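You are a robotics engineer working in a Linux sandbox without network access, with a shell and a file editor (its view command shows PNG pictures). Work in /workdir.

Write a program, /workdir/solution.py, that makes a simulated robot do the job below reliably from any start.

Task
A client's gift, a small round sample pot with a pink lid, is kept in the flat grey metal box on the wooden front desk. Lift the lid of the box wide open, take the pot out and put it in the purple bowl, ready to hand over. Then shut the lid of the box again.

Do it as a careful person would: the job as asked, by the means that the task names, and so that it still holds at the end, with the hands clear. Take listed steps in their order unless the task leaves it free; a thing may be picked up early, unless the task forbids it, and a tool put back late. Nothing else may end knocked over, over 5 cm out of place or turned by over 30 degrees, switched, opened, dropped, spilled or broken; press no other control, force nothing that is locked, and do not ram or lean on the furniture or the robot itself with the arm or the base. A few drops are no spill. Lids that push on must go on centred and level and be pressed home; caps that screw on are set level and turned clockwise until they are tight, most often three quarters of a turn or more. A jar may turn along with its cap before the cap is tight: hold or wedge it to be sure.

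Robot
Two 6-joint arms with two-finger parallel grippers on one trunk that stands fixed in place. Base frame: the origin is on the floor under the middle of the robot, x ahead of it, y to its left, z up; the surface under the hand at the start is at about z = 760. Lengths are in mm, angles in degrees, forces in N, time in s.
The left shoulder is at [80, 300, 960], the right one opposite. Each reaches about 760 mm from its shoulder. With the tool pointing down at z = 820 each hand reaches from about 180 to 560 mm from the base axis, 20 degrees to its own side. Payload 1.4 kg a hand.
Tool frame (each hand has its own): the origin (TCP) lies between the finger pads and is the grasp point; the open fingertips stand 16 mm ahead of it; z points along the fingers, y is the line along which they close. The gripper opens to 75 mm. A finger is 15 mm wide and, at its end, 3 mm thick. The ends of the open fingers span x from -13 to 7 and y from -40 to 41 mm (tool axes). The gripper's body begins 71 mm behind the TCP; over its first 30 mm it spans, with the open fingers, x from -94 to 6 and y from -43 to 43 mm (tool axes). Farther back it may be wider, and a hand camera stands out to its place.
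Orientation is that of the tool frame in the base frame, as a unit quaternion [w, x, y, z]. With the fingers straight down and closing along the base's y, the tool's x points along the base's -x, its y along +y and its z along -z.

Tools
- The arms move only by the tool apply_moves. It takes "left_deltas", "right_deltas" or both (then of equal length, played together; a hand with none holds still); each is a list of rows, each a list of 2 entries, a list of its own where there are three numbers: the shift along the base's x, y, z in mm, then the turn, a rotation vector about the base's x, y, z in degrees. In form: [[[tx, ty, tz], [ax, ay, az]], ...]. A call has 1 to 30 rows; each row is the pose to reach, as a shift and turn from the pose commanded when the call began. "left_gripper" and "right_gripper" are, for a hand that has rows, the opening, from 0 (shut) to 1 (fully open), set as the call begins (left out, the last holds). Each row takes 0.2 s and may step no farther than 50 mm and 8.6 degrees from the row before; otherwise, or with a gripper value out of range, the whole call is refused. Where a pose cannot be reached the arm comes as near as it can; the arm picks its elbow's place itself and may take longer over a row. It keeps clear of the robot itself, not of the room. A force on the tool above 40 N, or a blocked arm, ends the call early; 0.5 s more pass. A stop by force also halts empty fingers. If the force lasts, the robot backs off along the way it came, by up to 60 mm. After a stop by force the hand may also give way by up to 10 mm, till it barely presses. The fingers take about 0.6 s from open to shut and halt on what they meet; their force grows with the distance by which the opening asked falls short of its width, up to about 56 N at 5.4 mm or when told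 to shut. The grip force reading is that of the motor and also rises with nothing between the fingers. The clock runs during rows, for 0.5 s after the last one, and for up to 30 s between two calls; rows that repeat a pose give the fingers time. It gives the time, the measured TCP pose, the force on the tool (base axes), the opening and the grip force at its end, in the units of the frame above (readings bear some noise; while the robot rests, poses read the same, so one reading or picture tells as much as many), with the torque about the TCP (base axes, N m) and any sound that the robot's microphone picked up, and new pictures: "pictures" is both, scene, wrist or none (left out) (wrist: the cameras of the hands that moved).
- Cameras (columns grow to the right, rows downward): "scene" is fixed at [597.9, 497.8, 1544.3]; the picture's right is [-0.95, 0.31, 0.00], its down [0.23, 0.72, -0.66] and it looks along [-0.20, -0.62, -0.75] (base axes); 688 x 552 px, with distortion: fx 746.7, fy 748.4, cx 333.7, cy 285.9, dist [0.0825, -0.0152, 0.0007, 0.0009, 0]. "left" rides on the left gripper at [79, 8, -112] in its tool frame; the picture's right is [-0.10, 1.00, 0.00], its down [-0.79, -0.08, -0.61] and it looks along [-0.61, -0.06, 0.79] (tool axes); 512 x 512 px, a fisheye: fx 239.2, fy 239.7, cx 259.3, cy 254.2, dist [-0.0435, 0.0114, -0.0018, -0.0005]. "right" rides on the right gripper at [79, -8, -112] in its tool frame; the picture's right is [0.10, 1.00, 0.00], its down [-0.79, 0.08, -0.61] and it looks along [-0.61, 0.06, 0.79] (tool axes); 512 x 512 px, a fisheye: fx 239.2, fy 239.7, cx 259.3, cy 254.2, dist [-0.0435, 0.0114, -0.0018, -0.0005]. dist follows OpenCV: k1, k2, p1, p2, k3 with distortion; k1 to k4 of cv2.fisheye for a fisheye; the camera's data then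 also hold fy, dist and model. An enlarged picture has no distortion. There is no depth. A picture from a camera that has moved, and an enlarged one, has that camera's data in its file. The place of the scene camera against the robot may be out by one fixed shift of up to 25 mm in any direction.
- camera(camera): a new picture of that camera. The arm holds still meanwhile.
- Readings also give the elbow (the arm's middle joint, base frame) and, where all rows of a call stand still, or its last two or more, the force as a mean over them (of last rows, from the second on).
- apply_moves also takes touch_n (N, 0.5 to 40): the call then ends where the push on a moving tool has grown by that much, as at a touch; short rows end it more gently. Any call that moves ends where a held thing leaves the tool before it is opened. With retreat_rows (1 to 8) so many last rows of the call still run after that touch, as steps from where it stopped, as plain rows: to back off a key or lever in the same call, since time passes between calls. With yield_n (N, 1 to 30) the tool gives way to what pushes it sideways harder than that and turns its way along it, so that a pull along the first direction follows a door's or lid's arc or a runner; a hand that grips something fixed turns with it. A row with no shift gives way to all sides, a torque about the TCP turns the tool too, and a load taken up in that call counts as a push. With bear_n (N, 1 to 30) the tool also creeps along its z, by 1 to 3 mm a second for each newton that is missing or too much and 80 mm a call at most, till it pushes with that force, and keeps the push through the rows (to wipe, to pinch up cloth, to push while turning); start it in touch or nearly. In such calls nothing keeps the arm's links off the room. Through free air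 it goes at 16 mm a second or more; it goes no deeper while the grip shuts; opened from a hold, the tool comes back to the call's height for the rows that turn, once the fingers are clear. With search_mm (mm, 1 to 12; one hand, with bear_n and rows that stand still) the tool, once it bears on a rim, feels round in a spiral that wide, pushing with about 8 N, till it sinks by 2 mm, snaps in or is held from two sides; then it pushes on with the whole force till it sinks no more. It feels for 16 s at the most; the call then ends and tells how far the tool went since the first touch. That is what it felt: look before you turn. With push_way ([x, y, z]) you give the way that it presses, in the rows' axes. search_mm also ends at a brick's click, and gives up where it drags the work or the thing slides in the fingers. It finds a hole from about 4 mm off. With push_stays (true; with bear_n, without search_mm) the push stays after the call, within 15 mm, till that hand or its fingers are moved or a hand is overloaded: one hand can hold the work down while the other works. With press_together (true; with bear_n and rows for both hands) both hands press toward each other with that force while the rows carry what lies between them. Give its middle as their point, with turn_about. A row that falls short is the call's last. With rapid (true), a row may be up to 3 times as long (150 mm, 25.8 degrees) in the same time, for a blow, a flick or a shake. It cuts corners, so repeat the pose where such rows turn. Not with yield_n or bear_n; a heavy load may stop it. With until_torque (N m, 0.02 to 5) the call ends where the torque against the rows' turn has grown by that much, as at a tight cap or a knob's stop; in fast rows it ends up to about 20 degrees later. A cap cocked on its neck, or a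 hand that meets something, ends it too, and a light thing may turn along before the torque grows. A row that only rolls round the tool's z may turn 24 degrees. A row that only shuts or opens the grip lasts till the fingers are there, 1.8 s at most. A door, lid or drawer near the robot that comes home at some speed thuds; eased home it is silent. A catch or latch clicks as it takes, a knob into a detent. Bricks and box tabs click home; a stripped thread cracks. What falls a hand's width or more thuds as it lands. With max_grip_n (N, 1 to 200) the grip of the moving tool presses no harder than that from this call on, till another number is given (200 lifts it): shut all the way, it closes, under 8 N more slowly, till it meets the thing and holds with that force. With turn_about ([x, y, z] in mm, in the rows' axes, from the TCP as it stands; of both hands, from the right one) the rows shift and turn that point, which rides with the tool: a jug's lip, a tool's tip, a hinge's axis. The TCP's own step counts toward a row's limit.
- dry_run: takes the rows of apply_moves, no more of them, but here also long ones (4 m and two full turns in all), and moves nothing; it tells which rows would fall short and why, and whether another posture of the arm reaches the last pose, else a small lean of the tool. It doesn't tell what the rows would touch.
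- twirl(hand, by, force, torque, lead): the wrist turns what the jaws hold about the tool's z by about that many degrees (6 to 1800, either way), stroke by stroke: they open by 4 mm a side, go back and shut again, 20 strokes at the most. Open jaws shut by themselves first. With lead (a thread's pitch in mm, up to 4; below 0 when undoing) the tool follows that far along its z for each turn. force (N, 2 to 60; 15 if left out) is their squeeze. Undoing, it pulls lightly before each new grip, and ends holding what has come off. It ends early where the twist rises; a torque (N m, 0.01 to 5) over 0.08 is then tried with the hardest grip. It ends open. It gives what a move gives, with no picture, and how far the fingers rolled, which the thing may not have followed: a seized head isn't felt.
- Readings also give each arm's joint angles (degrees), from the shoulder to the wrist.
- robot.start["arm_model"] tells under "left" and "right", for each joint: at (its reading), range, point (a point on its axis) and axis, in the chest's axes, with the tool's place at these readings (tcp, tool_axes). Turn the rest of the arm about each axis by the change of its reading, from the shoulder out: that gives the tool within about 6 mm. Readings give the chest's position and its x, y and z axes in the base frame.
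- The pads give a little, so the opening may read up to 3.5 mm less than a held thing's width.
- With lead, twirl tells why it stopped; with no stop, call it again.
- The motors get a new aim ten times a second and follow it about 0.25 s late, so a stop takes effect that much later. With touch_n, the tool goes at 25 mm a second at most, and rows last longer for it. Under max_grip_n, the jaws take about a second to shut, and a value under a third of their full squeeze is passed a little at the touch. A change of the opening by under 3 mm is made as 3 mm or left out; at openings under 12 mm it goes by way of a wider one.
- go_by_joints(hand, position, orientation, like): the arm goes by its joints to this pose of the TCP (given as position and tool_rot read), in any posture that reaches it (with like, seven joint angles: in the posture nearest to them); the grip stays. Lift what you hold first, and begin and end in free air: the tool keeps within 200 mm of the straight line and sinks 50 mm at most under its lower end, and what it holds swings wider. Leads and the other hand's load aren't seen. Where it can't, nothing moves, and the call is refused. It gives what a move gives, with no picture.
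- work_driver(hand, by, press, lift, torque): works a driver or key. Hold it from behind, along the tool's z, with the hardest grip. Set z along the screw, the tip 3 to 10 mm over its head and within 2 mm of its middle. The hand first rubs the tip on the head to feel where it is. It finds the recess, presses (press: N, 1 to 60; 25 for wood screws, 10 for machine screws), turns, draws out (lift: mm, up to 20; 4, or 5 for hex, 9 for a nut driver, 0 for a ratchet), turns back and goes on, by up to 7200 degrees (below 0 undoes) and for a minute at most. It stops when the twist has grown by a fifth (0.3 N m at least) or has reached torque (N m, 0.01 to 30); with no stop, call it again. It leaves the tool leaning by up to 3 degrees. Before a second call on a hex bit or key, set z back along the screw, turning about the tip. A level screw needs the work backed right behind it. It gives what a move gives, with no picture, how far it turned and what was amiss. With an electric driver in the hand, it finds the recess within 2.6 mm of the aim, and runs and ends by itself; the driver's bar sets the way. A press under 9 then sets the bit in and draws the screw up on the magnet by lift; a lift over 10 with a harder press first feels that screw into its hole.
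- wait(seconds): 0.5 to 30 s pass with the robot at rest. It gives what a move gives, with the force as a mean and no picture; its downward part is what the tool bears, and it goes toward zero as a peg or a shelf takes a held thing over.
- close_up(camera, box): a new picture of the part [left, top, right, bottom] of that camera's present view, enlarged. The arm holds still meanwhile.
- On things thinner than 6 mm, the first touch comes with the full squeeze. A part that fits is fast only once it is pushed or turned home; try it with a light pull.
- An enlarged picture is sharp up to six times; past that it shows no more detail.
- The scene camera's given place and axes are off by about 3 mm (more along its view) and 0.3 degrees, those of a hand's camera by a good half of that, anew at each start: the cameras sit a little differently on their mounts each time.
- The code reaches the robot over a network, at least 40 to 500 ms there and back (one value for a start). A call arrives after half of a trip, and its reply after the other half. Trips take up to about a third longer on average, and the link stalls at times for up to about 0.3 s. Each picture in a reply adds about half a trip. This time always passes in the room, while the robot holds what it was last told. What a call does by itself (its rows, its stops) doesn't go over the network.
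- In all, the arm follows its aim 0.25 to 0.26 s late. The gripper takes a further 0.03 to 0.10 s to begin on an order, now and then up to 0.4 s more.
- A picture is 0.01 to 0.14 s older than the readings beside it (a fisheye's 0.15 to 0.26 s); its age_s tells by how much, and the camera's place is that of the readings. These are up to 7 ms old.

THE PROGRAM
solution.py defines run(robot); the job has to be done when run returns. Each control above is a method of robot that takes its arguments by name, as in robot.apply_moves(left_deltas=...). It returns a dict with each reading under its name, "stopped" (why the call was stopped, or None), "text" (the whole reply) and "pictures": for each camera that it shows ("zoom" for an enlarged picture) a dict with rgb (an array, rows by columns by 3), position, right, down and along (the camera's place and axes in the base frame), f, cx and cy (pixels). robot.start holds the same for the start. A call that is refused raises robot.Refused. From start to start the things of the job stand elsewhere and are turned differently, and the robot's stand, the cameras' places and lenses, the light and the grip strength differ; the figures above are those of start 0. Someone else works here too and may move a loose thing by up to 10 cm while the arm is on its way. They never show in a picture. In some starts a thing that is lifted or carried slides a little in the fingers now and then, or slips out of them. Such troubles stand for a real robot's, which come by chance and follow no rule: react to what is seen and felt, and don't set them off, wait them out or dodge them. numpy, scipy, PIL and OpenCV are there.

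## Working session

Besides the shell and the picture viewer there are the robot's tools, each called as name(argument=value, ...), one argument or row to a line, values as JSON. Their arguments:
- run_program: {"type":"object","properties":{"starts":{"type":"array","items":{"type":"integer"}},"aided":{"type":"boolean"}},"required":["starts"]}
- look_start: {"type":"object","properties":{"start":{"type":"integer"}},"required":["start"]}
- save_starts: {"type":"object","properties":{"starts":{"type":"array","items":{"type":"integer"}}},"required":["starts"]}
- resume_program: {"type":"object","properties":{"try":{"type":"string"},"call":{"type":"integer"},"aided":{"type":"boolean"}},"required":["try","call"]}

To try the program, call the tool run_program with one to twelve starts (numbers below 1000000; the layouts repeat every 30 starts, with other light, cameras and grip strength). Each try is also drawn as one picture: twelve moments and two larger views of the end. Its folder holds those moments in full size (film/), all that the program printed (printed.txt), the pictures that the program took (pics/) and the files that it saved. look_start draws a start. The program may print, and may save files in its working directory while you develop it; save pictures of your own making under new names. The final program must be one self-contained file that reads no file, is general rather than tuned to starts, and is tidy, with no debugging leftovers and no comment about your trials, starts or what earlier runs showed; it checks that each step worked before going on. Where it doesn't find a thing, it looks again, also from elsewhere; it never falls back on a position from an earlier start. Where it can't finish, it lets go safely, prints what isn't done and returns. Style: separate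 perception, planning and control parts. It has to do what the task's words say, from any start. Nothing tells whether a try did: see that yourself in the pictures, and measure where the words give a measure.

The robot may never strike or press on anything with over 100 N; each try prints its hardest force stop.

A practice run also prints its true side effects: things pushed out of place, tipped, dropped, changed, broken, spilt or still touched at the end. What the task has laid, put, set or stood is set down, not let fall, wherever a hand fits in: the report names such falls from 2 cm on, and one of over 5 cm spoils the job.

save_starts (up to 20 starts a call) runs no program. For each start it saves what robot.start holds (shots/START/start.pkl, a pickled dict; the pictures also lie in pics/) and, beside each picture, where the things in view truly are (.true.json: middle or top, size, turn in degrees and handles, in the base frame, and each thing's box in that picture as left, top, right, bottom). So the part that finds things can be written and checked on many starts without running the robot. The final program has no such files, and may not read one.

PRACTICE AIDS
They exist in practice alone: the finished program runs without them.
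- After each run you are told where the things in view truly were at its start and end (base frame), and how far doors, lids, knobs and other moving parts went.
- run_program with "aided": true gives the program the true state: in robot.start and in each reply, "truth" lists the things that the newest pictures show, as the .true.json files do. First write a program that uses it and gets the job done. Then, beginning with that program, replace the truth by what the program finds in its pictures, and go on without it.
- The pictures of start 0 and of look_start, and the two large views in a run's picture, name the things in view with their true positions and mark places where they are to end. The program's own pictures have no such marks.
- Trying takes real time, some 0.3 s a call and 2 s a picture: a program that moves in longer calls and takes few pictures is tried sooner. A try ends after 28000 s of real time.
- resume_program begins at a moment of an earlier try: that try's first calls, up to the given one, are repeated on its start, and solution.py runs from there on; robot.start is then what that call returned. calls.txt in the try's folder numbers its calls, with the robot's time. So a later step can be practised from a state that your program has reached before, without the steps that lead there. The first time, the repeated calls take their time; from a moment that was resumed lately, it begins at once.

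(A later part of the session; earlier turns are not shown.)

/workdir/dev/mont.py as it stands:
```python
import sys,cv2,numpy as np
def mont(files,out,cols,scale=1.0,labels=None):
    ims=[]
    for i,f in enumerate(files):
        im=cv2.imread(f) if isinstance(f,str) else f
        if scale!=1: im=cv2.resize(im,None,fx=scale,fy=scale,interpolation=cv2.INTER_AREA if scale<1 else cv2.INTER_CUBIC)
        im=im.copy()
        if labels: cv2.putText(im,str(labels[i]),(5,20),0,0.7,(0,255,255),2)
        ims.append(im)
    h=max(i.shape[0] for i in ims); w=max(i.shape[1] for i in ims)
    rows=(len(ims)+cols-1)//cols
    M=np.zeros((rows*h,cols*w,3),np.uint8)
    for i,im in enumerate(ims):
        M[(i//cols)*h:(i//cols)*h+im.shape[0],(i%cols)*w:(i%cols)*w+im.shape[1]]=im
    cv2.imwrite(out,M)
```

View /workdir/dev/m1.png

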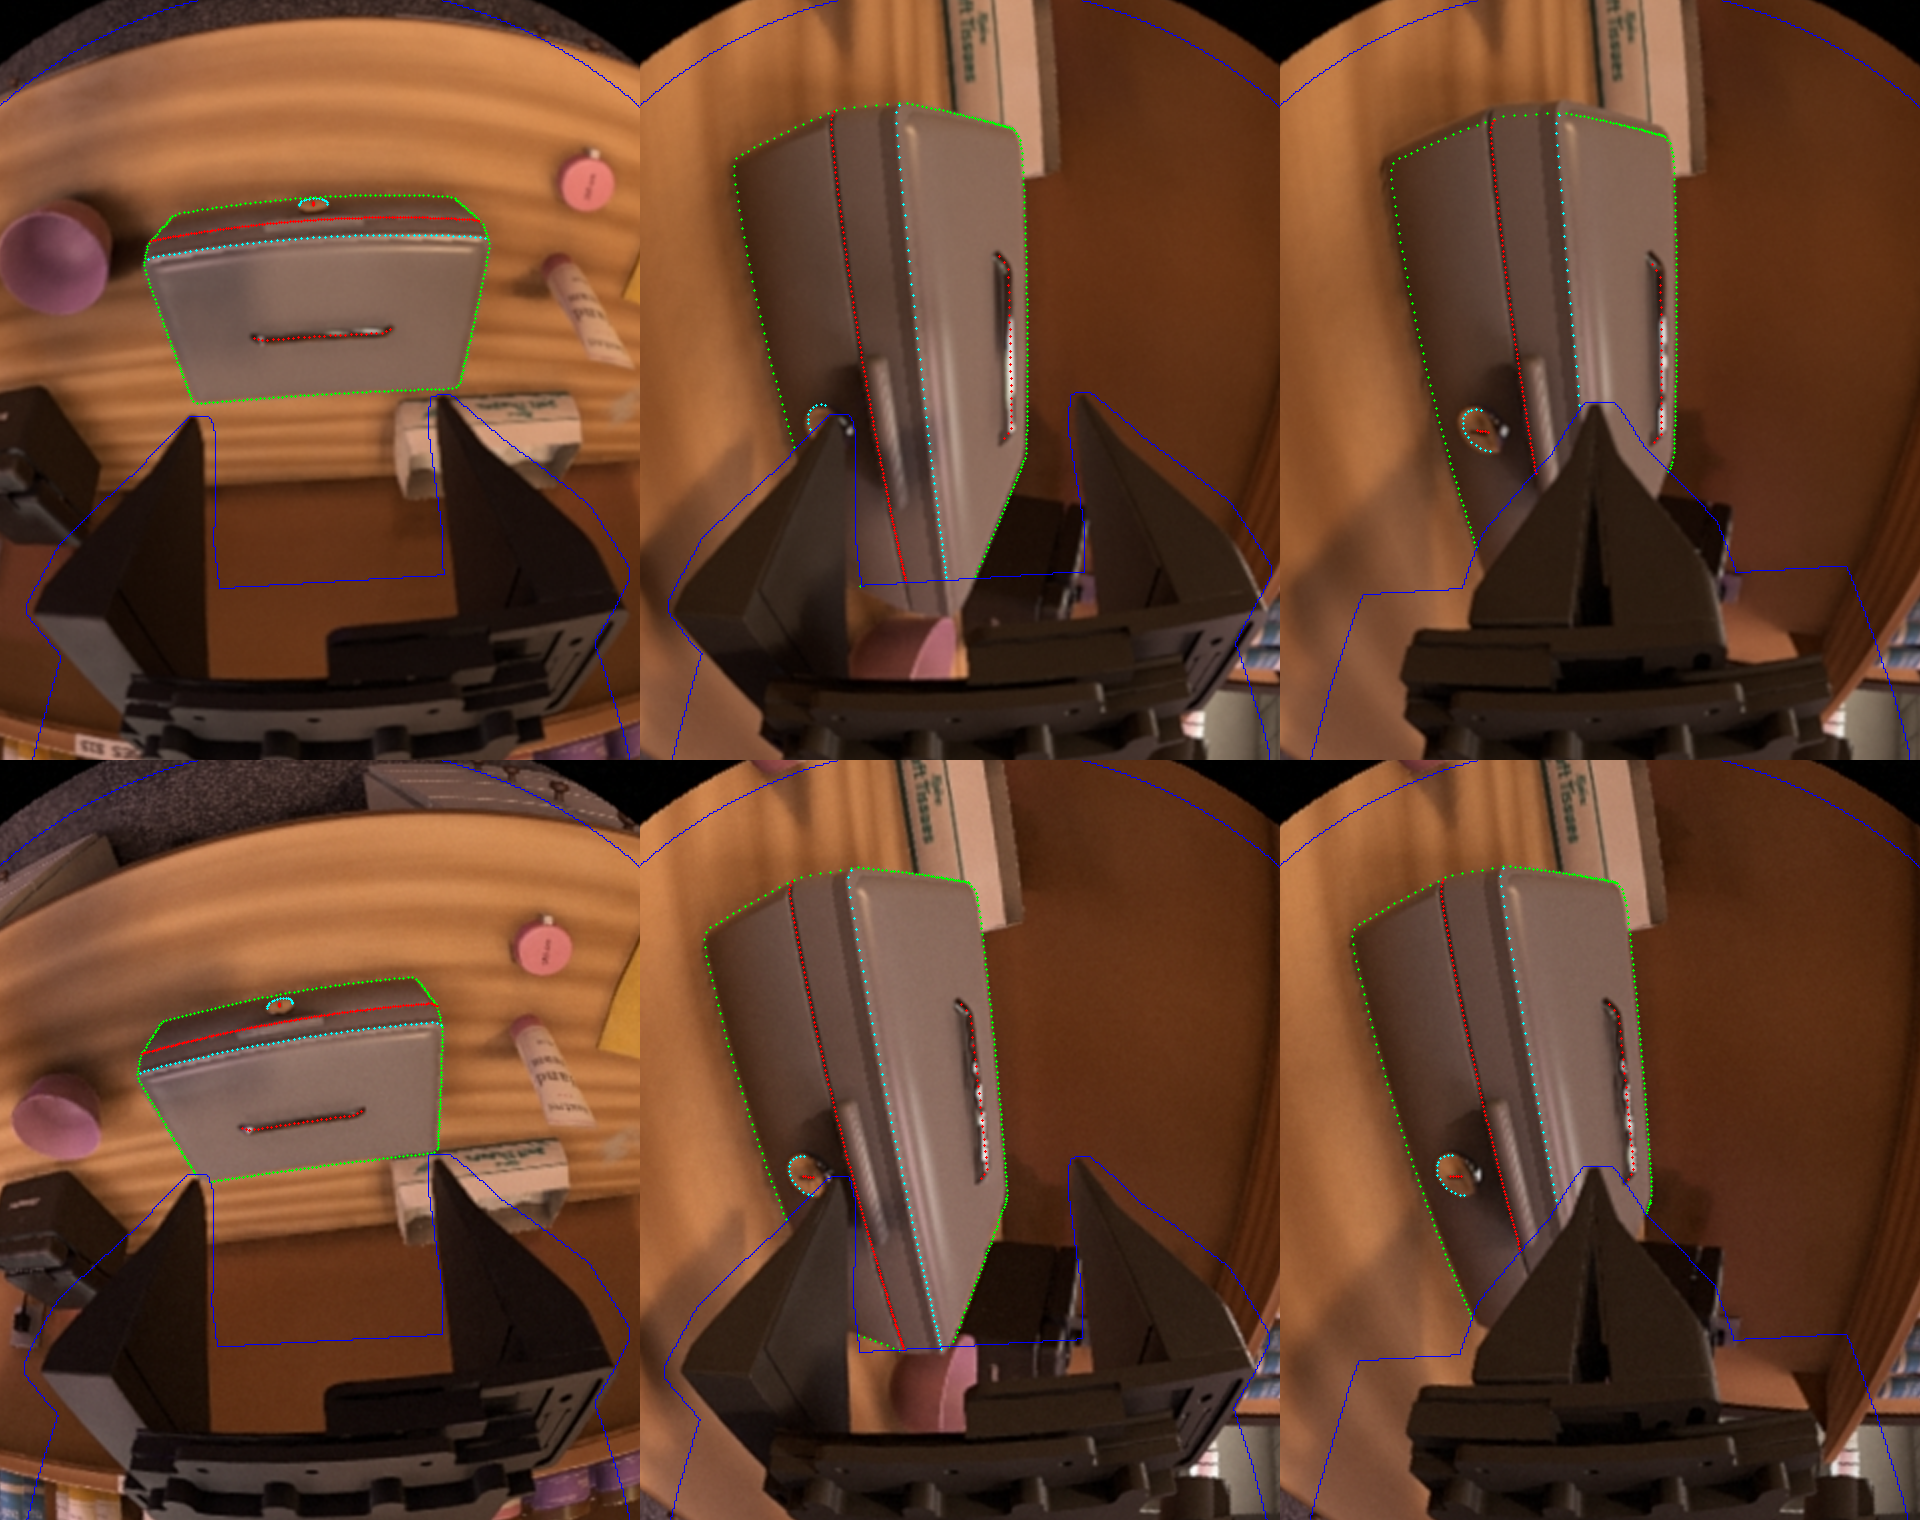

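```bash
cd /workdir && ls -la . dev src runs && cat dev/lib0.py && cat dev/e5.py
```

```text
.:
total 36
drwxr-xr-x  8 agent agent 4096 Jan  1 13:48 .
drwxr-xr-x 22 root  root  4096 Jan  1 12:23 ..
drwxr-xr-x  2 agent agent 4096 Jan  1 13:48 dev
drwxr-xr-x  2 agent agent 4096 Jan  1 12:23 pics
drwxr-xr-x 11 agent agent 4096 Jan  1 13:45 runs
drwxr-xr-x 22 agent agent 4096 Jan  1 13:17 shots
-rw-r--r--  1 agent agent 2724 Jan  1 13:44 solution.py
drwxr-xr-x  2 agent agent 4096 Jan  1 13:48 src
drwxr-xr-x  3 agent agent 4096 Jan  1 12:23 start0

dev:
total 6668
drwxr-xr-x 2 agent agent    4096 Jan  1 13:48 .
drwxr-xr-x 8 agent agent    4096 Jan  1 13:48 ..
-rw-r--r-- 1 agent agent 1356912 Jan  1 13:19 a.png
-rw-r--r-- 1 agent agent     440 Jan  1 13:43 ba.npy
-rw-r--r-- 1 agent agent    5142 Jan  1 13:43 ba.py
-rw-r--r-- 1 agent agent     956 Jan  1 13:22 e1.py
-rw-r--r-- 1 agent agent     954 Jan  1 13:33 e2.py
-rw-r--r-- 1 agent agent    1309 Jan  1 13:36 e3.py
-rw-r--r-- 1 agent agent     930 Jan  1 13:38 e4.py
-rw-r--r-- 1 agent agent     742 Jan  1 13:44 e5.py
-rw-r--r-- 1 agent agent   14448 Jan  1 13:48 err.pkl
-rw-r--r-- 1 agent agent     626 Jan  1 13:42 grid.py
-rw-r--r-- 1 agent agent    1979 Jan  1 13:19 kin.py
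-rw-r--r-- 1 agent agent    1957 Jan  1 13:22 lib0.py
-rw-r--r-- 1 agent agent 3070106 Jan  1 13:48 m1.png
-rw-r--r-- 1 agent agent 2300035 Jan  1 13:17 m2.png
-rw-r--r-- 1 agent agent     698 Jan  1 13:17 mont.py
-rw-r--r-- 1 agent agent     590 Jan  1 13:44 reach.py
-rw-r--r-- 1 agent agent     457 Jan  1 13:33 show.py
-rw-r--r-- 1 agent agent     940 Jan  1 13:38 stiff.py
-rw-r--r-- 1 agent agent     934 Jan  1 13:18 tab.py
-rw-r--r-- 1 agent agent    2088 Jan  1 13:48 tr.py

runs:
total 44
drwxr-xr-x 11 agent agent 4096 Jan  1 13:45 .
drwxr-xr-x  8 agent agent 4096 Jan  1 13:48 ..
drwxr-xr-x  4 agent agent 4096 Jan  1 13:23 002_start0
drwxr-xr-x  4 agent agent 4096 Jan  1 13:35 003_start0
drwxr-xr-x  4 agent agent 4096 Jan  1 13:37 004_start0
drwxr-xr-x  4 agent agent 4096 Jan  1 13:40 005_start0
drwxr-xr-x  4 agent agent 4096 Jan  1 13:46 006_start1
drwxr-xr-x  4 agent agent 4096 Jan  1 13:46 006_start10
drwxr-xr-x  4 agent agent 4096 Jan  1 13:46 006_start14
drwxr-xr-x  4 agent agent 4096 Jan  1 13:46 006_start2
drwxr-xr-x  4 agent agent 4096 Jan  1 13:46 006_start8

src:
total 32
drwxr-xr-x 2 agent agent 4096 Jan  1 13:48 .
drwxr-xr-x 8 agent agent 4096 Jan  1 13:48 ..
-rw-r--r-- 1 agent agent  818 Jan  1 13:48 00_head.py
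-rw-r--r-- 1 agent agent 2528 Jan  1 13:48 10_geometry.py
-rw-r--r-- 1 agent agent 4713 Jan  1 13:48 20_view.py
-rw-r--r-- 1 agent agent 7951 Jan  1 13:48 30_box.py
import numpy as np, pickle, time
from scipy.spatial.transform import Rotation as Rot
np.set_printoptions(precision=1,suppress=True,linewidth=200)
def tool(pitch,yaw=0,roll=0):
    R0=np.diag([-1.,1,-1])
    return (Rot.from_euler('z',yaw,degrees=True)*Rot.from_euler('y',-pitch,degrees=True)).as_matrix()@R0@Rot.from_euler('z',roll,degrees=True).as_matrix()
def q2R(q): return Rot.from_quat([q[1],q[2],q[3],q[0]]).as_matrix()
LOG=[]
class Arm:
    def __init__(s,robot,hand):
        s.r=robot;s.h=hand;s.upd(robot.start);s.cp=s.p.copy();s.cR=s.R.copy()
    def upd(s,o):
        s.o=o;s.p=np.array(o[s.h+'_position']);s.R=q2R(o[s.h+'_tool_rot'])
    def path(s,poses,step=35,astep=7,grip=None,**kw):
        rows=[];p0,R0=s.cp,s.cR
        for p,R in poses:
            p=np.array(p,float)
            rv=Rot.from_matrix(R@R0.T).as_rotvec()
            n=max(1,int(np.ceil(max(np.linalg.norm(p-p0)/step,np.degrees(np.linalg.norm(rv))/astep))))
            for i in range(1,n+1): rows.append((p0+(p-p0)*i/n,Rot.from_rotvec(rv*i/n).as_matrix()@R0))
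            p0,R0=p,R
        while rows:
            ch,rows=rows[:30],rows[30:]
            d=[[list(map(float,p-s.cp)),list(map(float,Rot.from_matrix(R@s.cR.T).as_rotvec(degrees=True)))] for p,R in ch]
            a={s.h+'_deltas':d};a.update(kw)
            if rows: a.pop('pictures',None)
            if grip is not None:a[s.h+'_gripper']=grip
            o=s.r.apply_moves(**a);s.upd(o);s.cp,s.cR=ch[-1];LOG.append(o)
            print(s.h,'t',o['clock'],'cmd',s.cp,'err',s.p-s.cp,'rot',Rot.from_matrix(s.R@s.cR.T).as_rotvec(degrees=True),'F',o[s.h+'_wrist_force'],'gap',o[s.h+'_finger_gap'],o['stopped'])
            if o['stopped']:
                print(o['text']);s.cp=s.p.copy();s.cR=s.R.copy();break
        return o
    def go(s,p,R,**kw): return s.path([(p,R)],**kw)
def truth(o,name):
    t=o['truth']
    if isinstance(t,dict):t=t['things']
    for x in t:
        if x['name']==name:return x
def run(robot):
    lid=truth(robot.start,'cash box lid');H=np.array(lid['handles'][0]);C=np.array(lid['pivot'])
    L=Arm(robot,'left')
    L.go([380,300,1000],tool(0))
    L.go([400,110,1040],tool(20),pictures='both')
    L.go([H[0]-30,H[1],970],tool(35),pictures='wrist')
    Rt=tool(70,0,90);tip=np.array([0,-37.5,16])
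    def at(P,R=Rt): return (np.array(P)-R@tip,R)
    y=H[1]+22
    L.path([at([H[0]-20,y,890])],pictures='wrist')
    L.path([at([H[0]-25,y,810])],pictures='both')
    L.path([at([H[0]-25,y,810])]*3,grip=0,pictures='wrist')
    L.path([at([H[0]-20,y,890])],grip=1)
    L.go([H[0]+20,H[1]+20,980],tool(20),pictures='wrist')
    L.go([430,-60,960],tool(20,-30),pictures='wrist')
    pickle.dump(LOG,open('log.pkl','wb'))
```

```bash
cd /workdir && cat src/00_head.py src/10_geometry.py src/20_view.py src/30_box.py
```

```text
"""Open the cash box, put the sample pot from it into the purple bowl, and shut the box.

Lengths are in mm, angles in degrees, forces in N.
"""
import cv2
import numpy as np
from scipy.optimize import least_squares
from scipy.spatial import ConvexHull
from scipy.spatial.transform import Rotation

# The gripper, in the tool frame; a finger is given from its gripping face outward.
FINGER_PARTS = (
    np.array([[3, 0, 16], [3, 3, 16], [-6, 0, 16], [-6, 3, 16],
              [5, 0, -12], [5, 11, -12], [-24, 0, -12], [-24, 11, -12]], float),
    np.array([[5, 0, -12], [5, 11, -12], [-24, 0, -12], [-24, 11, -12],
              [7, 24, -42], [7, 0, -62], [7, 26, -62], [-80, 0, -62], [-80, 26, -62]], float),
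)
GRIPPER_BODY = np.array([[x, y, z] for x in (-94, 8) for y in (-48, 48) for z in (-60, -100)], float)


# ----------------------------------------------------------------------------
# Geometry
# ----------------------------------------------------------------------------

def unit(v):
    v = np.asarray(v, float)
    return v / np.maximum(np.linalg.norm(v, axis=-1, keepdims=True), 1e-12)


def turn(rotvec):
    """Rotation matrix of a rotation vector in degrees."""
    return Rotation.from_rotvec(rotvec, degrees=True).as_matrix()


def rotvec_of(R):
    return Rotation.from_matrix(R).as_rotvec(degrees=True)


class Pose:
    """A rigid placement; `a * b` chains two, `a(points)` maps points."""

    def __init__(self, p=(0, 0, 0), R=None):
        self.p = np.array(p, float)
        self.R = np.eye(3) if R is None else np.array(R, float)

    def __call__(self, points):
        return np.asarray(points, float) @ self.R.T + self.p

    def __mul__(self, other):
        return Pose(self(other.p), self.R @ other.R)

    def inverse(self):
        return Pose(-self.R.T @ self.p, self.R.T)

    def shifted(self, shift):
        return Pose(self.p + shift, self.R)

    def moved(self, step):
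        """Shifted by step[:3] and turned about its own origin by step[3:]."""
        return Pose(self.p + step[:3], turn(step[3:]) @ self.R)

    def step_to(self, other):
        return np.r_[other.p - self.p, rotvec_of(other.R @ self.R.T)]


def tool_axes(pitch, yaw=0.0, roll=0.0):
    """Fingers down, then swung forward by pitch, headed by yaw and rolled about themselves."""
    return turn([0, 0, yaw]) @ turn([0, -pitch, 0]) @ np.diag([-1.0, 1.0, -1.0]) @ turn([0, 0, roll])


def tool_pose(point, axes, tool_point=(0, 0, 0)):
    """The pose of the tool that puts `tool_point` (tool frame) at `point`."""
    return Pose(np.asarray(point, float) - axes @ np.asarray(tool_point, float), axes)


def circle(centre, u, v, radius, count):
    a = np.linspace(0, 2 * np.pi, count, endpoint=False)[:, None]
    return np.asarray(centre, float) + radius * (np.cos(a) * np.asarray(u) + np.sin(a) * np.asarray(v))


def resample(line, spacing):
    """Evenly spaced points and tangents along a polyline."""
    line = np.asarray(line, float)
    reach = np.r_[0, np.cumsum(np.linalg.norm(np.diff(line, axis=0), axis=1))]
    count = max(1, int(round(reach[-1] / spacing)))
    at = (np.arange(count) + 0.5) * reach[-1] / count
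    piece = np.clip(np.searchsorted(reach, at) - 1, 0, len(line) - 2)
    tangents = unit(line[piece + 1] - line[piece])
    return line[piece] + tangents * (at - reach[piece])[:, None], tangents


# ----------------------------------------------------------------------------
# Perception: pictures
# ----------------------------------------------------------------------------

def sample(image, uv):
    """Bilinear look-up of an image at an array of pixel positions."""
    flat = np.asarray(uv, np.float32).reshape(-1, 2)
    width = 1024
    padded = np.zeros((-(-len(flat) // width) * width, 2), np.float32)
    padded[:len(flat)] = flat
    values = cv2.remap(image, padded.reshape(-1, width, 2), None, cv2.INTER_LINEAR,
                       borderMode=cv2.BORDER_REPLICATE)
    return values.reshape((-1,) + image.shape[2:])[:len(flat)].reshape(np.shape(uv)[:-1] + image.shape[2:])


class View:
    """One picture of a hand camera, with its lens and its place on the tool."""

    def __init__(self, picture, tool, gap):
        self.rgb = np.asarray(picture["rgb"])
        self.focal = np.array([picture["f"], picture.get("fy", picture["f"])], float)
        self.centre = np.array([picture["cx"], picture["cy"]], float)
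        self.fisheye = np.array(picture["dist"], float) if picture.get("model") == "fisheye" else None
        axes = np.array([picture["right"], picture["down"], picture["along"]], float).T
        self.mount = tool.inverse() * Pose(picture["position"], Rotation.from_matrix(axes).as_matrix())
        self.gap = gap
        log = np.log(cv2.GaussianBlur(self.rgb.astype(np.float32), (0, 0), 0.6) + 6.0)
        self.light = log.mean(axis=2)
        self.red = cv2.GaussianBlur(log[..., 0] - log[..., 1], (0, 0), 0.6)
        self.yellow = cv2.GaussianBlur(log[..., 1] - log[..., 2], (0, 0), 0.6)
        self.colour = cv2.merge([self.light, 2.0 * self.red, 1.5 * self.yellow])
        self.free = self._free_mask()
        self._blurred = {}

    def blurred(self, scale):
        if scale not in self._blurred:
            self._blurred[scale] = cv2.GaussianBlur(self.colour, (0, 0), 0.6 * scale)
        return self._blurred[scale]

    def _bend(self, angle):
        k, s = self.fisheye, angle * angle
        return angle * (1 + s * (k[0] + s * (k[1] + s * (k[2] + s * k[3]))))

    def project(self, points):
        """Pixels of points given in the camera's frame."""
        points = np.asarray(points, float)
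        if self.fisheye is None:
            return points[..., :2] / np.maximum(points[..., 2:], 1e-3) * self.focal + self.centre
        off = np.maximum(np.linalg.norm(points[..., :2], axis=-1, keepdims=True), 1e-9)
        angle = np.minimum(np.arctan2(off, points[..., 2:]), 1.5)
        return points[..., :2] / off * self._bend(angle) * self.focal + self.centre

    def rays(self, uv):
        """Unit rays, in the camera's frame, through pixels."""
        flat = (np.asarray(uv, float) - self.centre) / self.focal
        if self.fisheye is None:
            return unit(np.concatenate([flat, np.ones_like(flat[..., :1])], axis=-1))
        table = np.linspace(0, 1.6, 400)
        angle = np.interp(np.linalg.norm(flat, axis=-1, keepdims=True), self._bend(table), table)
        return np.concatenate([unit(flat) * np.sin(angle), np.cos(angle)], axis=-1)

    def on_level(self, camera, uv, height):
        """Where the rays through pixels meet a level plane; NaN where they run off."""
        rays = self.rays(uv) @ camera.R.T
        falls = np.where(rays[..., 2:] < -0.1, rays[..., 2:], np.nan)
        return camera.p + rays * (height - camera.p[2]) / falls

    def solid_mask(self, corners):
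        """Pixels covered by the convex hull of points given in the camera's frame."""
        share = np.linspace(0, 1, 8)[:, None, None, None]
        dense = (corners[:, None] * share + corners[None] * (1 - share)).reshape(-1, 3)
        mask = np.zeros(self.light.shape, np.uint8)
        cv2.fillConvexPoly(mask, cv2.convexHull(np.round(self.project(dense)).astype(np.int32)), 1)
        return mask > 0

    def _free_mask(self):
        """Pixels that show the room rather than the gripper or the rim of the lens."""
        height, width = self.light.shape
        free = np.zeros((height, width), np.uint8)
        free[3:-3, 3:-3] = 1
        if self.fisheye is not None:
            rows, columns = np.mgrid[:height, :width]
            free[np.hypot(columns - self.centre[0], rows - self.centre[1]) > 0.48 * width] = 0
        to_camera = self.mount.inverse()
        for side in (-1, 1):
            for part in FINGER_PARTS:
                free[self.solid_mask(to_camera((part + [0, self.gap / 2, 0]) * [1, side, 1]))] = 0
        free[self.solid_mask(to_camera(GRIPPER_BODY))] = 0
        return cv2.erode(free, np.ones((5, 5), np.uint8)).astype(np.float32)

    def shows(self, uv):
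        return sample(self.free, uv) > 0.5


# ----------------------------------------------------------------------------
# Perception: the box
# ----------------------------------------------------------------------------
# Box frame: origin on the desk under the middle, x from the lock toward the hinge, z up.

BOX_DEPTH, BOX_WIDTH, BOX_CORNER = 83.0, 125.0, 7.0      # half sizes at the seam; corner radius
SEAM_Z = 53.5
HINGE = np.array([84.5, 0.0, 54.0])
LOCK, LOCK_RADIUS = np.array([-86.5, 0.0, 33.0]), 10.5
BODY_RINGS = ((0.5, 5.6), (SEAM_Z, 0.0))                   # height, inset
LID_RINGS = ((SEAM_Z, 0.0), (70.3, 1.8), (76.4, 2.2), (80.0, 7.0), (82.0, 13.0))
HANDLE = np.array([[0, -54, 83.5], [0, -46, 88.5], [0, 46, 88.5], [0, 54, 83.5]], float)
STEP, DARK_LINE, OUTLINE = range(3)                        # how an edge shows


def ring(height, inset):
    """A closed, rounded rectangle round the box, anticlockwise from above."""
    points = []
    for quarter, (sx, sy) in enumerate(((1, 1), (-1, 1), (-1, -1), (1, -1))):
        a = (quarter + np.linspace(0, 1, 4)) * np.pi / 2
        points.append(np.c_[sx * (BOX_DEPTH - inset - BOX_CORNER) + BOX_CORNER * np.cos(a),
                            sy * (BOX_WIDTH - inset - BOX_CORNER) + BOX_CORNER * np.sin(a),
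                            np.full(4, height)])
    points = np.vstack(points)
    return np.vstack([points, points[:1]])


def lid_pose(angle):
    """Takes points of the shut lid to where they are when it is open by `angle`."""
    R = turn([0, angle, 0])
    return Pose(HINGE - R @ HINGE, R)


def outline(corners, eye, spacing):
    """Points and tangents along the outline of a convex solid as seen from `eye`."""
    along = unit(unit(corners - eye).mean(axis=0))
    across = unit(np.cross(along, [0.1, 1.0, 0.2]))
    seen = (corners - eye) @ np.array([across, np.cross(along, across), along]).T
    order = ConvexHull(seen[:, :2] / np.maximum(seen[:, 2:], 1.0)).vertices
    return resample(corners[np.r_[order, order[0]]], spacing)


def hidden_by(corners, eye, points):
    """Which points lie behind the convex solid with these corners."""
    planes = ConvexHull(corners).equations
    start = planes[:, :3] @ eye + planes[:, 3] + 1.0
    rate = (points - eye) @ planes[:, :3].T
    crossing = -start / np.where(np.abs(rate) < 1e-9, 1e-9, rate)
    enter = np.where(rate < 0, crossing, 0).max(axis=1)
    leave = np.where(rate >= 0, crossing, 1).min(axis=1)
    return enter < np.minimum(leave, 0.98)


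class Edges:
    """The edges of the box that show from one place: points, tangents and kinds."""

    def __init__(self, eye, angle=None, spacing=5.0):
        self.parts = []
        body = np.vstack([ring(*r) for r in BODY_RINGS])
        lid = np.vstack([ring(*r) for r in LID_RINGS])
        self._add_lock(eye)
        if angle is None:
            self._add(*outline(np.vstack([body, lid]), eye, spacing), OUTLINE)
            self._add(*self._facing(ring(SEAM_Z, 0.0), eye, spacing / 2), DARK_LINE)
            self._add(*self._facing(ring(*LID_RINGS[2]), eye, spacing), STEP)
            if eye[2] > 100:
                self._add(*resample(HANDLE, spacing), DARK_LINE)
        self.points, self.tangents, self.kinds, self.on_lid = (np.concatenate(x) for x in zip(*self.parts))

    def _add(self, points, tangents, kind, on_lid=False):
        self.parts.append((points, tangents, np.full(len(points), kind), np.full(len(points), on_lid)))

    @staticmethod
    def _facing(line, eye, spacing):
        points, tangents = resample(line, spacing)
        facing = np.sum(np.cross(tangents, [0, 0, 1]) * unit(eye - points), axis=1) > 0.2
        return points[facing], tangents[facing]

    def _add_lock(self, eye):
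        if unit(eye - LOCK)[0] < -0.35:
            rim = circle(LOCK, [0, 1, 0], [0, 0, 1], LOCK_RADIUS, 24)
            points, tangents = resample(np.vstack([rim, rim[:1]]), 2.5)
            lower = points[:, 2] < LOCK[2] + 3
            self._add(points[lower], tangents[lower], STEP)
            self._add(*resample([LOCK - [0.5, 0, 3.5], LOCK - [0.5, 0, -3.5]], 1.5), DARK_LINE)


def edge_response(view, uv, normals, kinds, scale):
    """How strongly the picture shows each kind of edge at uv, from 0 to 1."""
    colour = view.colour if scale <= 1 else view.blurred(scale)
    outer, inner = sample(colour, uv + scale * normals), sample(colour, uv - scale * normals)
    change = outer - inner
    step = np.linalg.norm(change, axis=-1)
    greyer = 0.5 * step + 0.7 * np.maximum(change[..., 1] + change[..., 2], -0.5 * step)
    light = colour[..., 0].copy()
    sides = np.minimum(sample(light, uv + 1.7 * scale * normals), sample(light, uv - 1.7 * scale * normals))
    dark = 2.5 * scale * (sides - sample(light, uv))
    strength = np.maximum(np.where(kinds == DARK_LINE, dark, np.where(kinds == OUTLINE, greyer, step)), 0)
    return strength / (strength + 0.2)


def edge_pixels(view, edges, cameras):
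    """Pixels and pixel normals of the edges for each of several camera poses."""
    p, R = np.array([c.p for c in cameras]), np.array([c.R for c in cameras])
    uv = view.project((edges.points - p[:, None]) @ R)
    along = unit(view.project((edges.points + edges.tangents - p[:, None]) @ R) - uv)
    return uv, np.stack([along[..., 1], -along[..., 0]], axis=-1)


def search_camera(view, guess, spread, angle=None):
    """Random search round a guess of the camera's pose for the best match of the box's edges.

    `spread` holds, in its columns, the steps by which the pose may well be off."""
    random = np.random.default_rng(0)
    edges = Edges(guess.p, angle, spacing=9.0)
    mean, root = np.zeros(spread.shape[1]), np.eye(spread.shape[1])
    for scale, count in ((5, 900), (4, 400), (3, 300), (3, 200), (2, 200), (2, 200), (1.4, 200)):
        tries = mean + random.standard_normal((count, len(mean))) @ root.T
        tries[0] = mean
        uv, normals = edge_pixels(view, edges, [guess.moved(spread @ t) for t in tries])
        response = edge_response(view, uv, normals, edges.kinds, scale)
        score = np.where(view.shows(uv), response, 0.3).mean(axis=1) - 0.002 * (tries ** 2).sum(axis=1)
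        best = tries[np.argsort(-score)[:20]]
        weights = unit(np.sqrt(np.linspace(1, 0.05, 20))) ** 2
        mean = weights @ best
        root = np.linalg.cholesky(0.85 * np.cov(best.T) + 0.15 * root @ root.T + 1e-4 * np.eye(len(mean)))
    return guess.moved(spread @ mean)


def refine_camera(view, camera, guess, spread, angle=None):
    """Pulls the edges of the box onto those of the picture; gives the pose and the share that match."""
    stiffness = np.linalg.inv(spread @ spread.T)
    for reach in (5.0, 4.0, 3.0, 2.0, 2.0):
        edges = Edges(camera.p, angle)
        nudged = [camera] + [camera.moved(0.1 * e) for e in np.eye(6)]
        uv, normals = edge_pixels(view, edges, nudged)
        slopes = np.sum((uv[1:] - uv[0]) * normals[0], axis=-1).T / 0.1
        offsets = np.arange(-reach, reach + 0.01, 0.25)
        probes = uv[0] + offsets[:, None, None] * normals[0]
        response = edge_response(view, probes, normals[0], edges.kinds, 1)
        peak = np.argmax(response * np.exp(-0.3 * (offsets[:, None] / reach) ** 2), axis=0)
        strength, miss = response[peak, np.arange(len(peak))], offsets[peak]
        shown = view.shows(probes).all(axis=0)
        found = shown & (strength > 0.22) & (np.abs(miss) < reach)
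        step = np.zeros(6)
        for _ in range(6):
            weights = found * strength / (1 + ((miss - slopes @ step) / (0.3 * reach)) ** 2)
            normal = slopes.T @ (weights[:, None] * slopes) / 2.0 + stiffness
            step = np.linalg.solve(normal, slopes.T @ (weights * miss) / 2.0 + stiffness @ camera.step_to(guess))
        camera = camera.moved(step)
    matched = found & (np.abs(miss - slopes @ step) < 1.2)
    view.debug = (edges, uv[0], normals[0], miss, found, shown)
    return camera, matched.sum() / max(shown.sum(), 40), np.linalg.inv(normal)
```

```bash
cd /workdir && cat dev/kin.py dev/tr.py dev/show.py dev/e4.py dev/e3.py; cat shots/0/pics/*scene*.true.json | head -c 5000; ls shots/0 shots/0/pics runs/005_start0 runs/005_start0/*
```

```text
import pickle,numpy as np
from scipy.spatial.transform import Rotation as Rot
from scipy.optimize import least_squares
D=pickle.load(open('/workdir/shots/0/start.pkl','rb'))
def fk(hand,q,model=None,full=False):
    m=(model or D['arm_model'])[hand]
    R=np.eye(3);t=np.zeros(3);pts=[]
    for i in range(7):
        a=np.array(m['axis'][i]);p=np.array(m['point'][i])
        pts.append(R@p+t+[0,0,960])
        if np.linalg.norm(a)<.5: continue
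        Ri=Rot.from_rotvec(a/np.linalg.norm(a)*np.radians(q[i]-m['at'][i])).as_matrix()
        t=R@(p-Ri@p)+t;R=R@Ri
    P=R@np.array(m['tcp'])+t+[0,0,960];RR=R@np.array(m['tool_axes']).T
    return (P,RR,np.array(pts)) if full else (P,RR)
def tool(pitch,yaw=0,roll=0):
    R0=np.diag([-1.,1,-1])
    return (Rot.from_euler('z',yaw,degrees=True)*Rot.from_euler('y',-pitch,degrees=True)).as_matrix()@R0@Rot.from_euler('z',roll,degrees=True).as_matrix()
def ik(hand,P,R,q0=None):
    m=D['arm_model'][hand];idx=[0,1,3,4,5,6]
    lo=np.array([m['range'][i][0] for i in idx]);hi=np.array([m['range'][i][1] for i in idx])
    x0=np.array(m['at'] if q0 is None else q0)[idx]
    def f(x):
        q=np.zeros(7);q[idx]=x;p,r=fk(hand,q)
        return np.r_[p-P,Rot.from_matrix(r@R.T).as_rotvec()*200]
    s=least_squares(f,np.clip(x0,lo+.1,hi-.1),bounds=(lo,hi));q=np.zeros(7);q[idx]=s.x
    return q,np.linalg.norm(s.fun)
if __name__=='__main__':
    np.set_printoptions(precision=0,suppress=True)
    for bx in(480,580):
      for by in (71,171):
        for name,P,pit,yaw,roll in [('view',(bx-150,by,980),30,0,0),('tab45',(bx-87,by,820),45,0,0),('tab60',(bx-87,by,820),60,0,0),('tab80r',(bx-87,by,820),80,0,90),('tab0',(bx-87,by,820),0,0,0),('open45',(bx+130,by,980),45,0,0),('open60',(bx+130,by,980),60,0,0),('open90',(bx+130,by,980),90,0,0),('pot0',(bx,by+90,790),0,0,0),('pot15',(bx,by+90,790),15,0,0),('pot25',(bx,by+90,790),25,0,0)]:
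            q,e=ik('left',np.array(P,float),tool(pit,yaw,roll));print(bx,by,name,q,round(e,1))
import sys,glob,pickle,time;sys.path.insert(0,'/workdir/dev')
from mont import mont
exec(''.join(open(f).read() for f in sorted(glob.glob('/workdir/src/[0-3]*.py'))))
np.set_printoptions(precision=1,suppress=True,linewidth=200)
def rd(o,h='left'):
    q=o[h+'_tool_rot'];return Pose(o[h+'_position'],Rotation.from_quat([*q[1:],q[0]]).as_matrix())
def draw(view,cam,angle=None,sc=2):
    im=cv2.resize(view.rgb[...,::-1],None,fx=sc,fy=sc,interpolation=cv2.INTER_CUBIC)
    e=Edges(cam.p,angle,4);uv=view.project(cam.inverse()(e.points));ok=view.shows(uv)
    for u,k,o in zip(uv,e.kinds,ok):
        if o: cv2.circle(im,tuple(int(v) for v in (u+.5)*sc),1,[(255,255,0),(0,0,255),(0,255,0)][k],-1)
    c,_=cv2.findContours(cv2.resize(view.free,None,fx=sc,fy=sc).astype(np.uint8),cv2.RETR_LIST,cv2.CHAIN_APPROX_NONE);cv2.drawContours(im,c,-1,(255,0,0),1)
    return im
def spread_for(cam,tool,t=6,r=3):
    piv=tool(np.array([-44,0,-200.]));S=np.zeros((6,9));S[:3,:3]=np.eye(3)*t
    for i in range(3):
        S[3+i,3+i]=r;S[:3,3+i]=np.cross(np.eye(3)[i],cam.p-piv)*np.radians(r)
    return S[:,:6]
if __name__=='__main__':
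    ims=[];data=[]
    for s in (1,2,8,10,14):
        L=pickle.load(open(f'/workdir/runs/006_start{s}/log.pkl','rb'))
        for i,o in enumerate(L):
            if 'left' not in o['pictures']:continue
            b=[t for t in o['truth'] if t['name']=='cash box lid']
            B=Pose(np.array(b[0]['pivot'])-HINGE)
            v=View(o['pictures']['left'],rd(o),o['left_finger_gap'])
            tool=B.inverse()*rd(o);g=tool*v.mount;S=spread_for(g,tool)
            t0=time.time();c=search_camera(v,g,S);c2,q,cov=refine_camera(v,c,g,S)
            print(s,i,'tool err',tool.step_to(c2*v.mount.inverse()),'refine',c.step_to(c2),'q %.2f t %.2f'%(q,time.time()-t0))
            data.append((s,i,o['left_joint angles'],rd(o).p,rd(o).R,(B*c2*v.mount.inverse()).p,(B*c2*v.mount.inverse()).R,q))
            if s in(1,10) and i in(1,4,5):ims.append(draw(v,c2)[40:800,200:840])
    mont(ims,'/workdir/dev/m1.png',3);pickle.dump(data,open('/workdir/dev/err.pkl','wb'))
import sys,glob,os
sys.path.insert(0,'/workdir/dev')
from mont import *
run=sorted(glob.glob('/workdir/runs/%03d_*'%int(sys.argv[1])))[0]
pat=sys.argv[2].split(',');cols=int(sys.argv[3]);sc=float(sys.argv[4])
f=sorted(set(x for p in pat for x in glob.glob(run+'/pics/'+p+'.png')))
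if len(sys.argv)>5: f=f[int(sys.argv[5]):]
if len(sys.argv)>6: f=f[:int(sys.argv[6])]
mont(f,'/workdir/dev/m1.png',cols,sc,[os.path.basename(x)[:-4] for x in f]);print(len(f))
def run(robot):
    H=np.array([493.,121,820]);C=np.array([666.,121,814])
    L=Arm(robot,'left')
    Rt=tool(70,-15,-90);tip=np.array([0,37.5,16])
    def ang(o):
        t=truth(o,'cash box lid');print('   LID',t and t['now'],'tip',L.p+L.R@tip,'Rerr',Rot.from_matrix(L.R@Rt.T).as_rotvec(degrees=True),'T',o['left_wrist_torque'])
        return t['now'] if t else None
    def at(P,R=Rt): return (np.array(P)-R@tip,R)
    y=H[1]+20
    P=L.p+L.R@tip
    off=np.array([P[0]-502+1,0,-13])
    def arc(th,r,R=Rt):
        t=np.radians(th);return at(np.array([C[0]-r*np.cos(t),y,C[2]+r*np.sin(t)])+off,R)
    def servo(pose,**kw):
        p,R=pose
        return L.path([(L.cp+p-L.p,R@L.R.T@L.cR)],step=6,**kw)
    a=0
    for i in range(22):
        th=min(a+3,i*1.5)
        o=servo(arc(th,164 if a<8 else 160),pictures='wrist');b=ang(o)
        if b is not None:a=b
        if a>15:break
    pickle.dump(LOG,open('log.pkl','wb'))
def run(robot):
    H=np.array([493.,121,820]);C=np.array([666.,121,814])
    L=Arm(robot,'left')
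    def ang(o):
        t=truth(o,'cash box lid');print('   LID',t and t['now'],'tip',L.p+L.R@tip)
    Rt=tool(70,-15,-90);tip=np.array([0,37.5,16])
    def at(P,R=Rt): return (np.array(P)-R@tip,R)
    y=H[1]+22
    L.path([at([H[0]-20,y,792])])
    o=L.path([at([H[0]+18,y,792])],touch_n=6,pictures='wrist');ang(o)
    robot.close_up(camera='left',box=[260,160,380,280])
    P=L.p+L.R@tip
    off=np.array([P[0]-502,0,-13])
    def arc(th,r,R=Rt):
        t=np.radians(th);return at(np.array([C[0]-r*np.cos(t),y,C[2]+r*np.sin(t)])+off,R)
    for th in (0,3,6,10,15,20):
        o=L.path([arc(th,163)],step=5,pictures='wrist');ang(o)
    o=L.path([arc(20,145)],step=5,pictures='wrist');ang(o)
    o=L.path([arc(30,145),arc(40,145)],step=10,pictures='both');ang(o)
    o=L.path([arc(34,145)],step=5,pictures='both');ang(o)
    o=robot.wait(seconds=2);o=robot.camera(camera='right');ang(o)
    o=L.path([arc(t,145) for t in (40,50,60)],step=10,pictures='both');ang(o)
    o=L.path([arc(t,145,tool(80,-15,-90)) for t in (70,75)],step=10,pictures='both');ang(o)
    for t in (80,85,90,95,100):
        o=L.path([arc(t,145,tool(80,-15,-90))],step=10,pictures='both');ang(o)
    pickle.dump(LOG,open('log.pkl','wb'))
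{"time_s": 0.0, "things": [{"name": "cash box lid", "centre": [578.0, 121.0, 836.0], "handles": [[493.0, 121.0, 820.0]], "moves": "turns", "axis": [0.0, 1.0, 0.0], "pivot": [666.0, 121.0, 814.0], "now": -0.0, "shut_open": [0.0, 105.0], "box": [144, 363, 361, 574]}, {"name": "mask bowl", "centre": [464.0, -100.0, 788.0], "size": [104.0, 101.0, 56.0], "yaw": -77.0, "tilt": 0, "foot_top_z": [760.0, 816.0], "box": [254, 274, 337, 350]}, {"name": "gift card", "centre": [470.0, -310.0, 760.0], "size": [86.0, 54.0, 1.0], "yaw": -100.0, "tilt": 0, "foot_top_z": [760.0, 761.0], "box": [235, 203, 275, 248]}, {"name": "body tape measure", "centre": [466.0, 350.0, 768.0], "size": [61.0, 54.0, 16.0], "yaw": -180.0, "tilt": 0, "foot_top_z": [760.0, 776.0]}, {"name": "tube of hand cream", "centre": [570.0, 350.0, 825.0], "size": [54.0, 38.0, 130.0], "yaw": -100.0, "tilt": 0, "foot_top_z": [760.0, 890.0]}, {"name": "cash box", "centre": [580.0, 121.0, 786.0], "size": [250.0, 168.0, 53.0], "yaw": -90.0, "tilt": 0, "foot_top_z": [760.0, 813.0], "box": [146, 436, 177, 574]}, {"name": "receipt printer feed button", "centre": [699.0, -325.0, 891.0], "handles": [[699.0, -325.0, 893.0]], "moves": "slides", "axis": [0.0, 0.0, -1.0], "now": -0.0, "shut_open": [0.0, 2.0], "box": [65, 179, 77, 188]}, {"name": "dust cloth", "centre": [512.0, 548.0, 763.0], "corners": [[596.0, 440.0, 764.0], [619.0, 636.0, 764.0], [422.0, 660.0, 763.0], [399.0, 464.0, 764.0]], "top_z": 765.0, "own_corners": [[422.0, 660.0, 763.0], [399.0, 464.0, 764.0], [596.0, 440.0, 764.0], [619.0, 636.0, 764.0]], "lies_open": 1.0}, {"name": "card reader", "centre": [584.0, 88.0, 804.0], "size": [80.0, 170.0, 53.0], "yaw": 180.0, "tilt": 2, "foot_top_z": [775.0, 834.0]}, {"name": "front desk right top drawer", "centre": [540.0, -450.0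, 621.0], "handles": [[348.0, -450.0, 663.0]], "moves": "slides", "axis": [-1.0, 0.0, 0.0], "now": 0.0, "shut_open": [0.0, 343.0]}, {"name": "front desk left top drawer", "centre": [540.0, 490.0, 621.0], "handles": [[348.0, 490.0, 663.0]], "moves": "slides", "axis": [-1.0, 0.0, 0.0], "now": 0.0, "shut_open": [0.0, 343.0]}, {"name": "receipt printer", "centre": [770.0, -280.0, 824.0], "size": [140.0, 190.0, 129.0], "yaw": -90.0, "tilt": 0, "foot_top_z": [760.0, 889.0], "box": [-28, 174, 120, 339]}, {"name": "aroma diffuser power switch", "centre": [675.0, -546.0, 786.0], "handles": [[671.0, -546.0, 785.0]], "moves": "turns", "axis": [0.0, 1.0, 0.0], "pivot": [676.0, -546.0, 786.0], "now": -7.0, "shut_open": [-7.0, 7.0], "box": [87, 132, 96, 153]}, {"name": "receipt printer paper lid", "centre": [795.0, -280.0, 879.0], "handles": [[717.0, -268.0, 896.0]], "moves": "turns", "axis": [0.0, 1.0, 0.0], "pivot": [861.0, -280.0, 862.0], "now": -0.0, "shut_open": [0.0, 95.0], "box": [-28, 177, 65, 281]}, {"name": "aroma diffuser lid", "centre": [753.0, -520.0, 879.0], "handles": [[720.0, -520.0, 910.0]], "moves": "turns", "axis": [0.0, 1.0, 0.0], "pivot": [808.0, -520.0, 875.0], "now": -0.0, "shut_open": [0.0, 100.0], "box": [-24, 75, 64, 141]}, {"name": "aroma diffuser", "centre": [746.0, -520.0, 815.0], "size": [124.0, 132.0, 110.0], "yaw": -90.0, "tilt": 0, "foot_top_z": [760.0, 870.0], "box": [-12, 108, 95, 195]}]}runs/005_start0/calls.txt
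runs/005_start0/film.png
runs/005_start0/log.pkl
runs/005_start0/printed.txt
runs/005_start0/solution.py

runs/005_start0:
calls.txt
film
film.png
log.pkl
pics
printed.txt
solution.py

runs/005_start0/film:
00_10s.png
01_10s.png
02_16s.png
03_16s.png
04_21s.png
05_21s.png
06_26s.png
07_26s.png
08_33s.png
09_33s.png
10_37s.png
11_37s.png

runs/005_start0/pics:
011_left.json
011_left.png
012_left.json
012_left.png
013_left.json
013_left.png
015_left.json
015_left.png
016_left.json
016_left.png
017_left.json
017_left.png
018_left.json
018_left.png
019_left.json
019_left.png
021_left.json
021_left.png
022_left.json
022_left.png
023_left.json
023_left.png
024_left.json
024_left.png
025_left.json
025_left.png
027_left.json
027_left.png
028_left.json
028_left.png
029_left.json
029_left.png
030_left.json
030_left.png
031_left.json
031_left.png
032_left.json
032_left.png
034_left.json
034_left.png
035_left.json
035_left.png
036_left.json
036_left.png
037_left.json
037_left.png

shots/0:
pics
start.pkl

shots/0/pics:
000_left.json
000_left.png
000_left.true.json
000_right.json
000_right.png
000_right.true.json
000_scene.json
000_scene.png
000_scene.true.json
```

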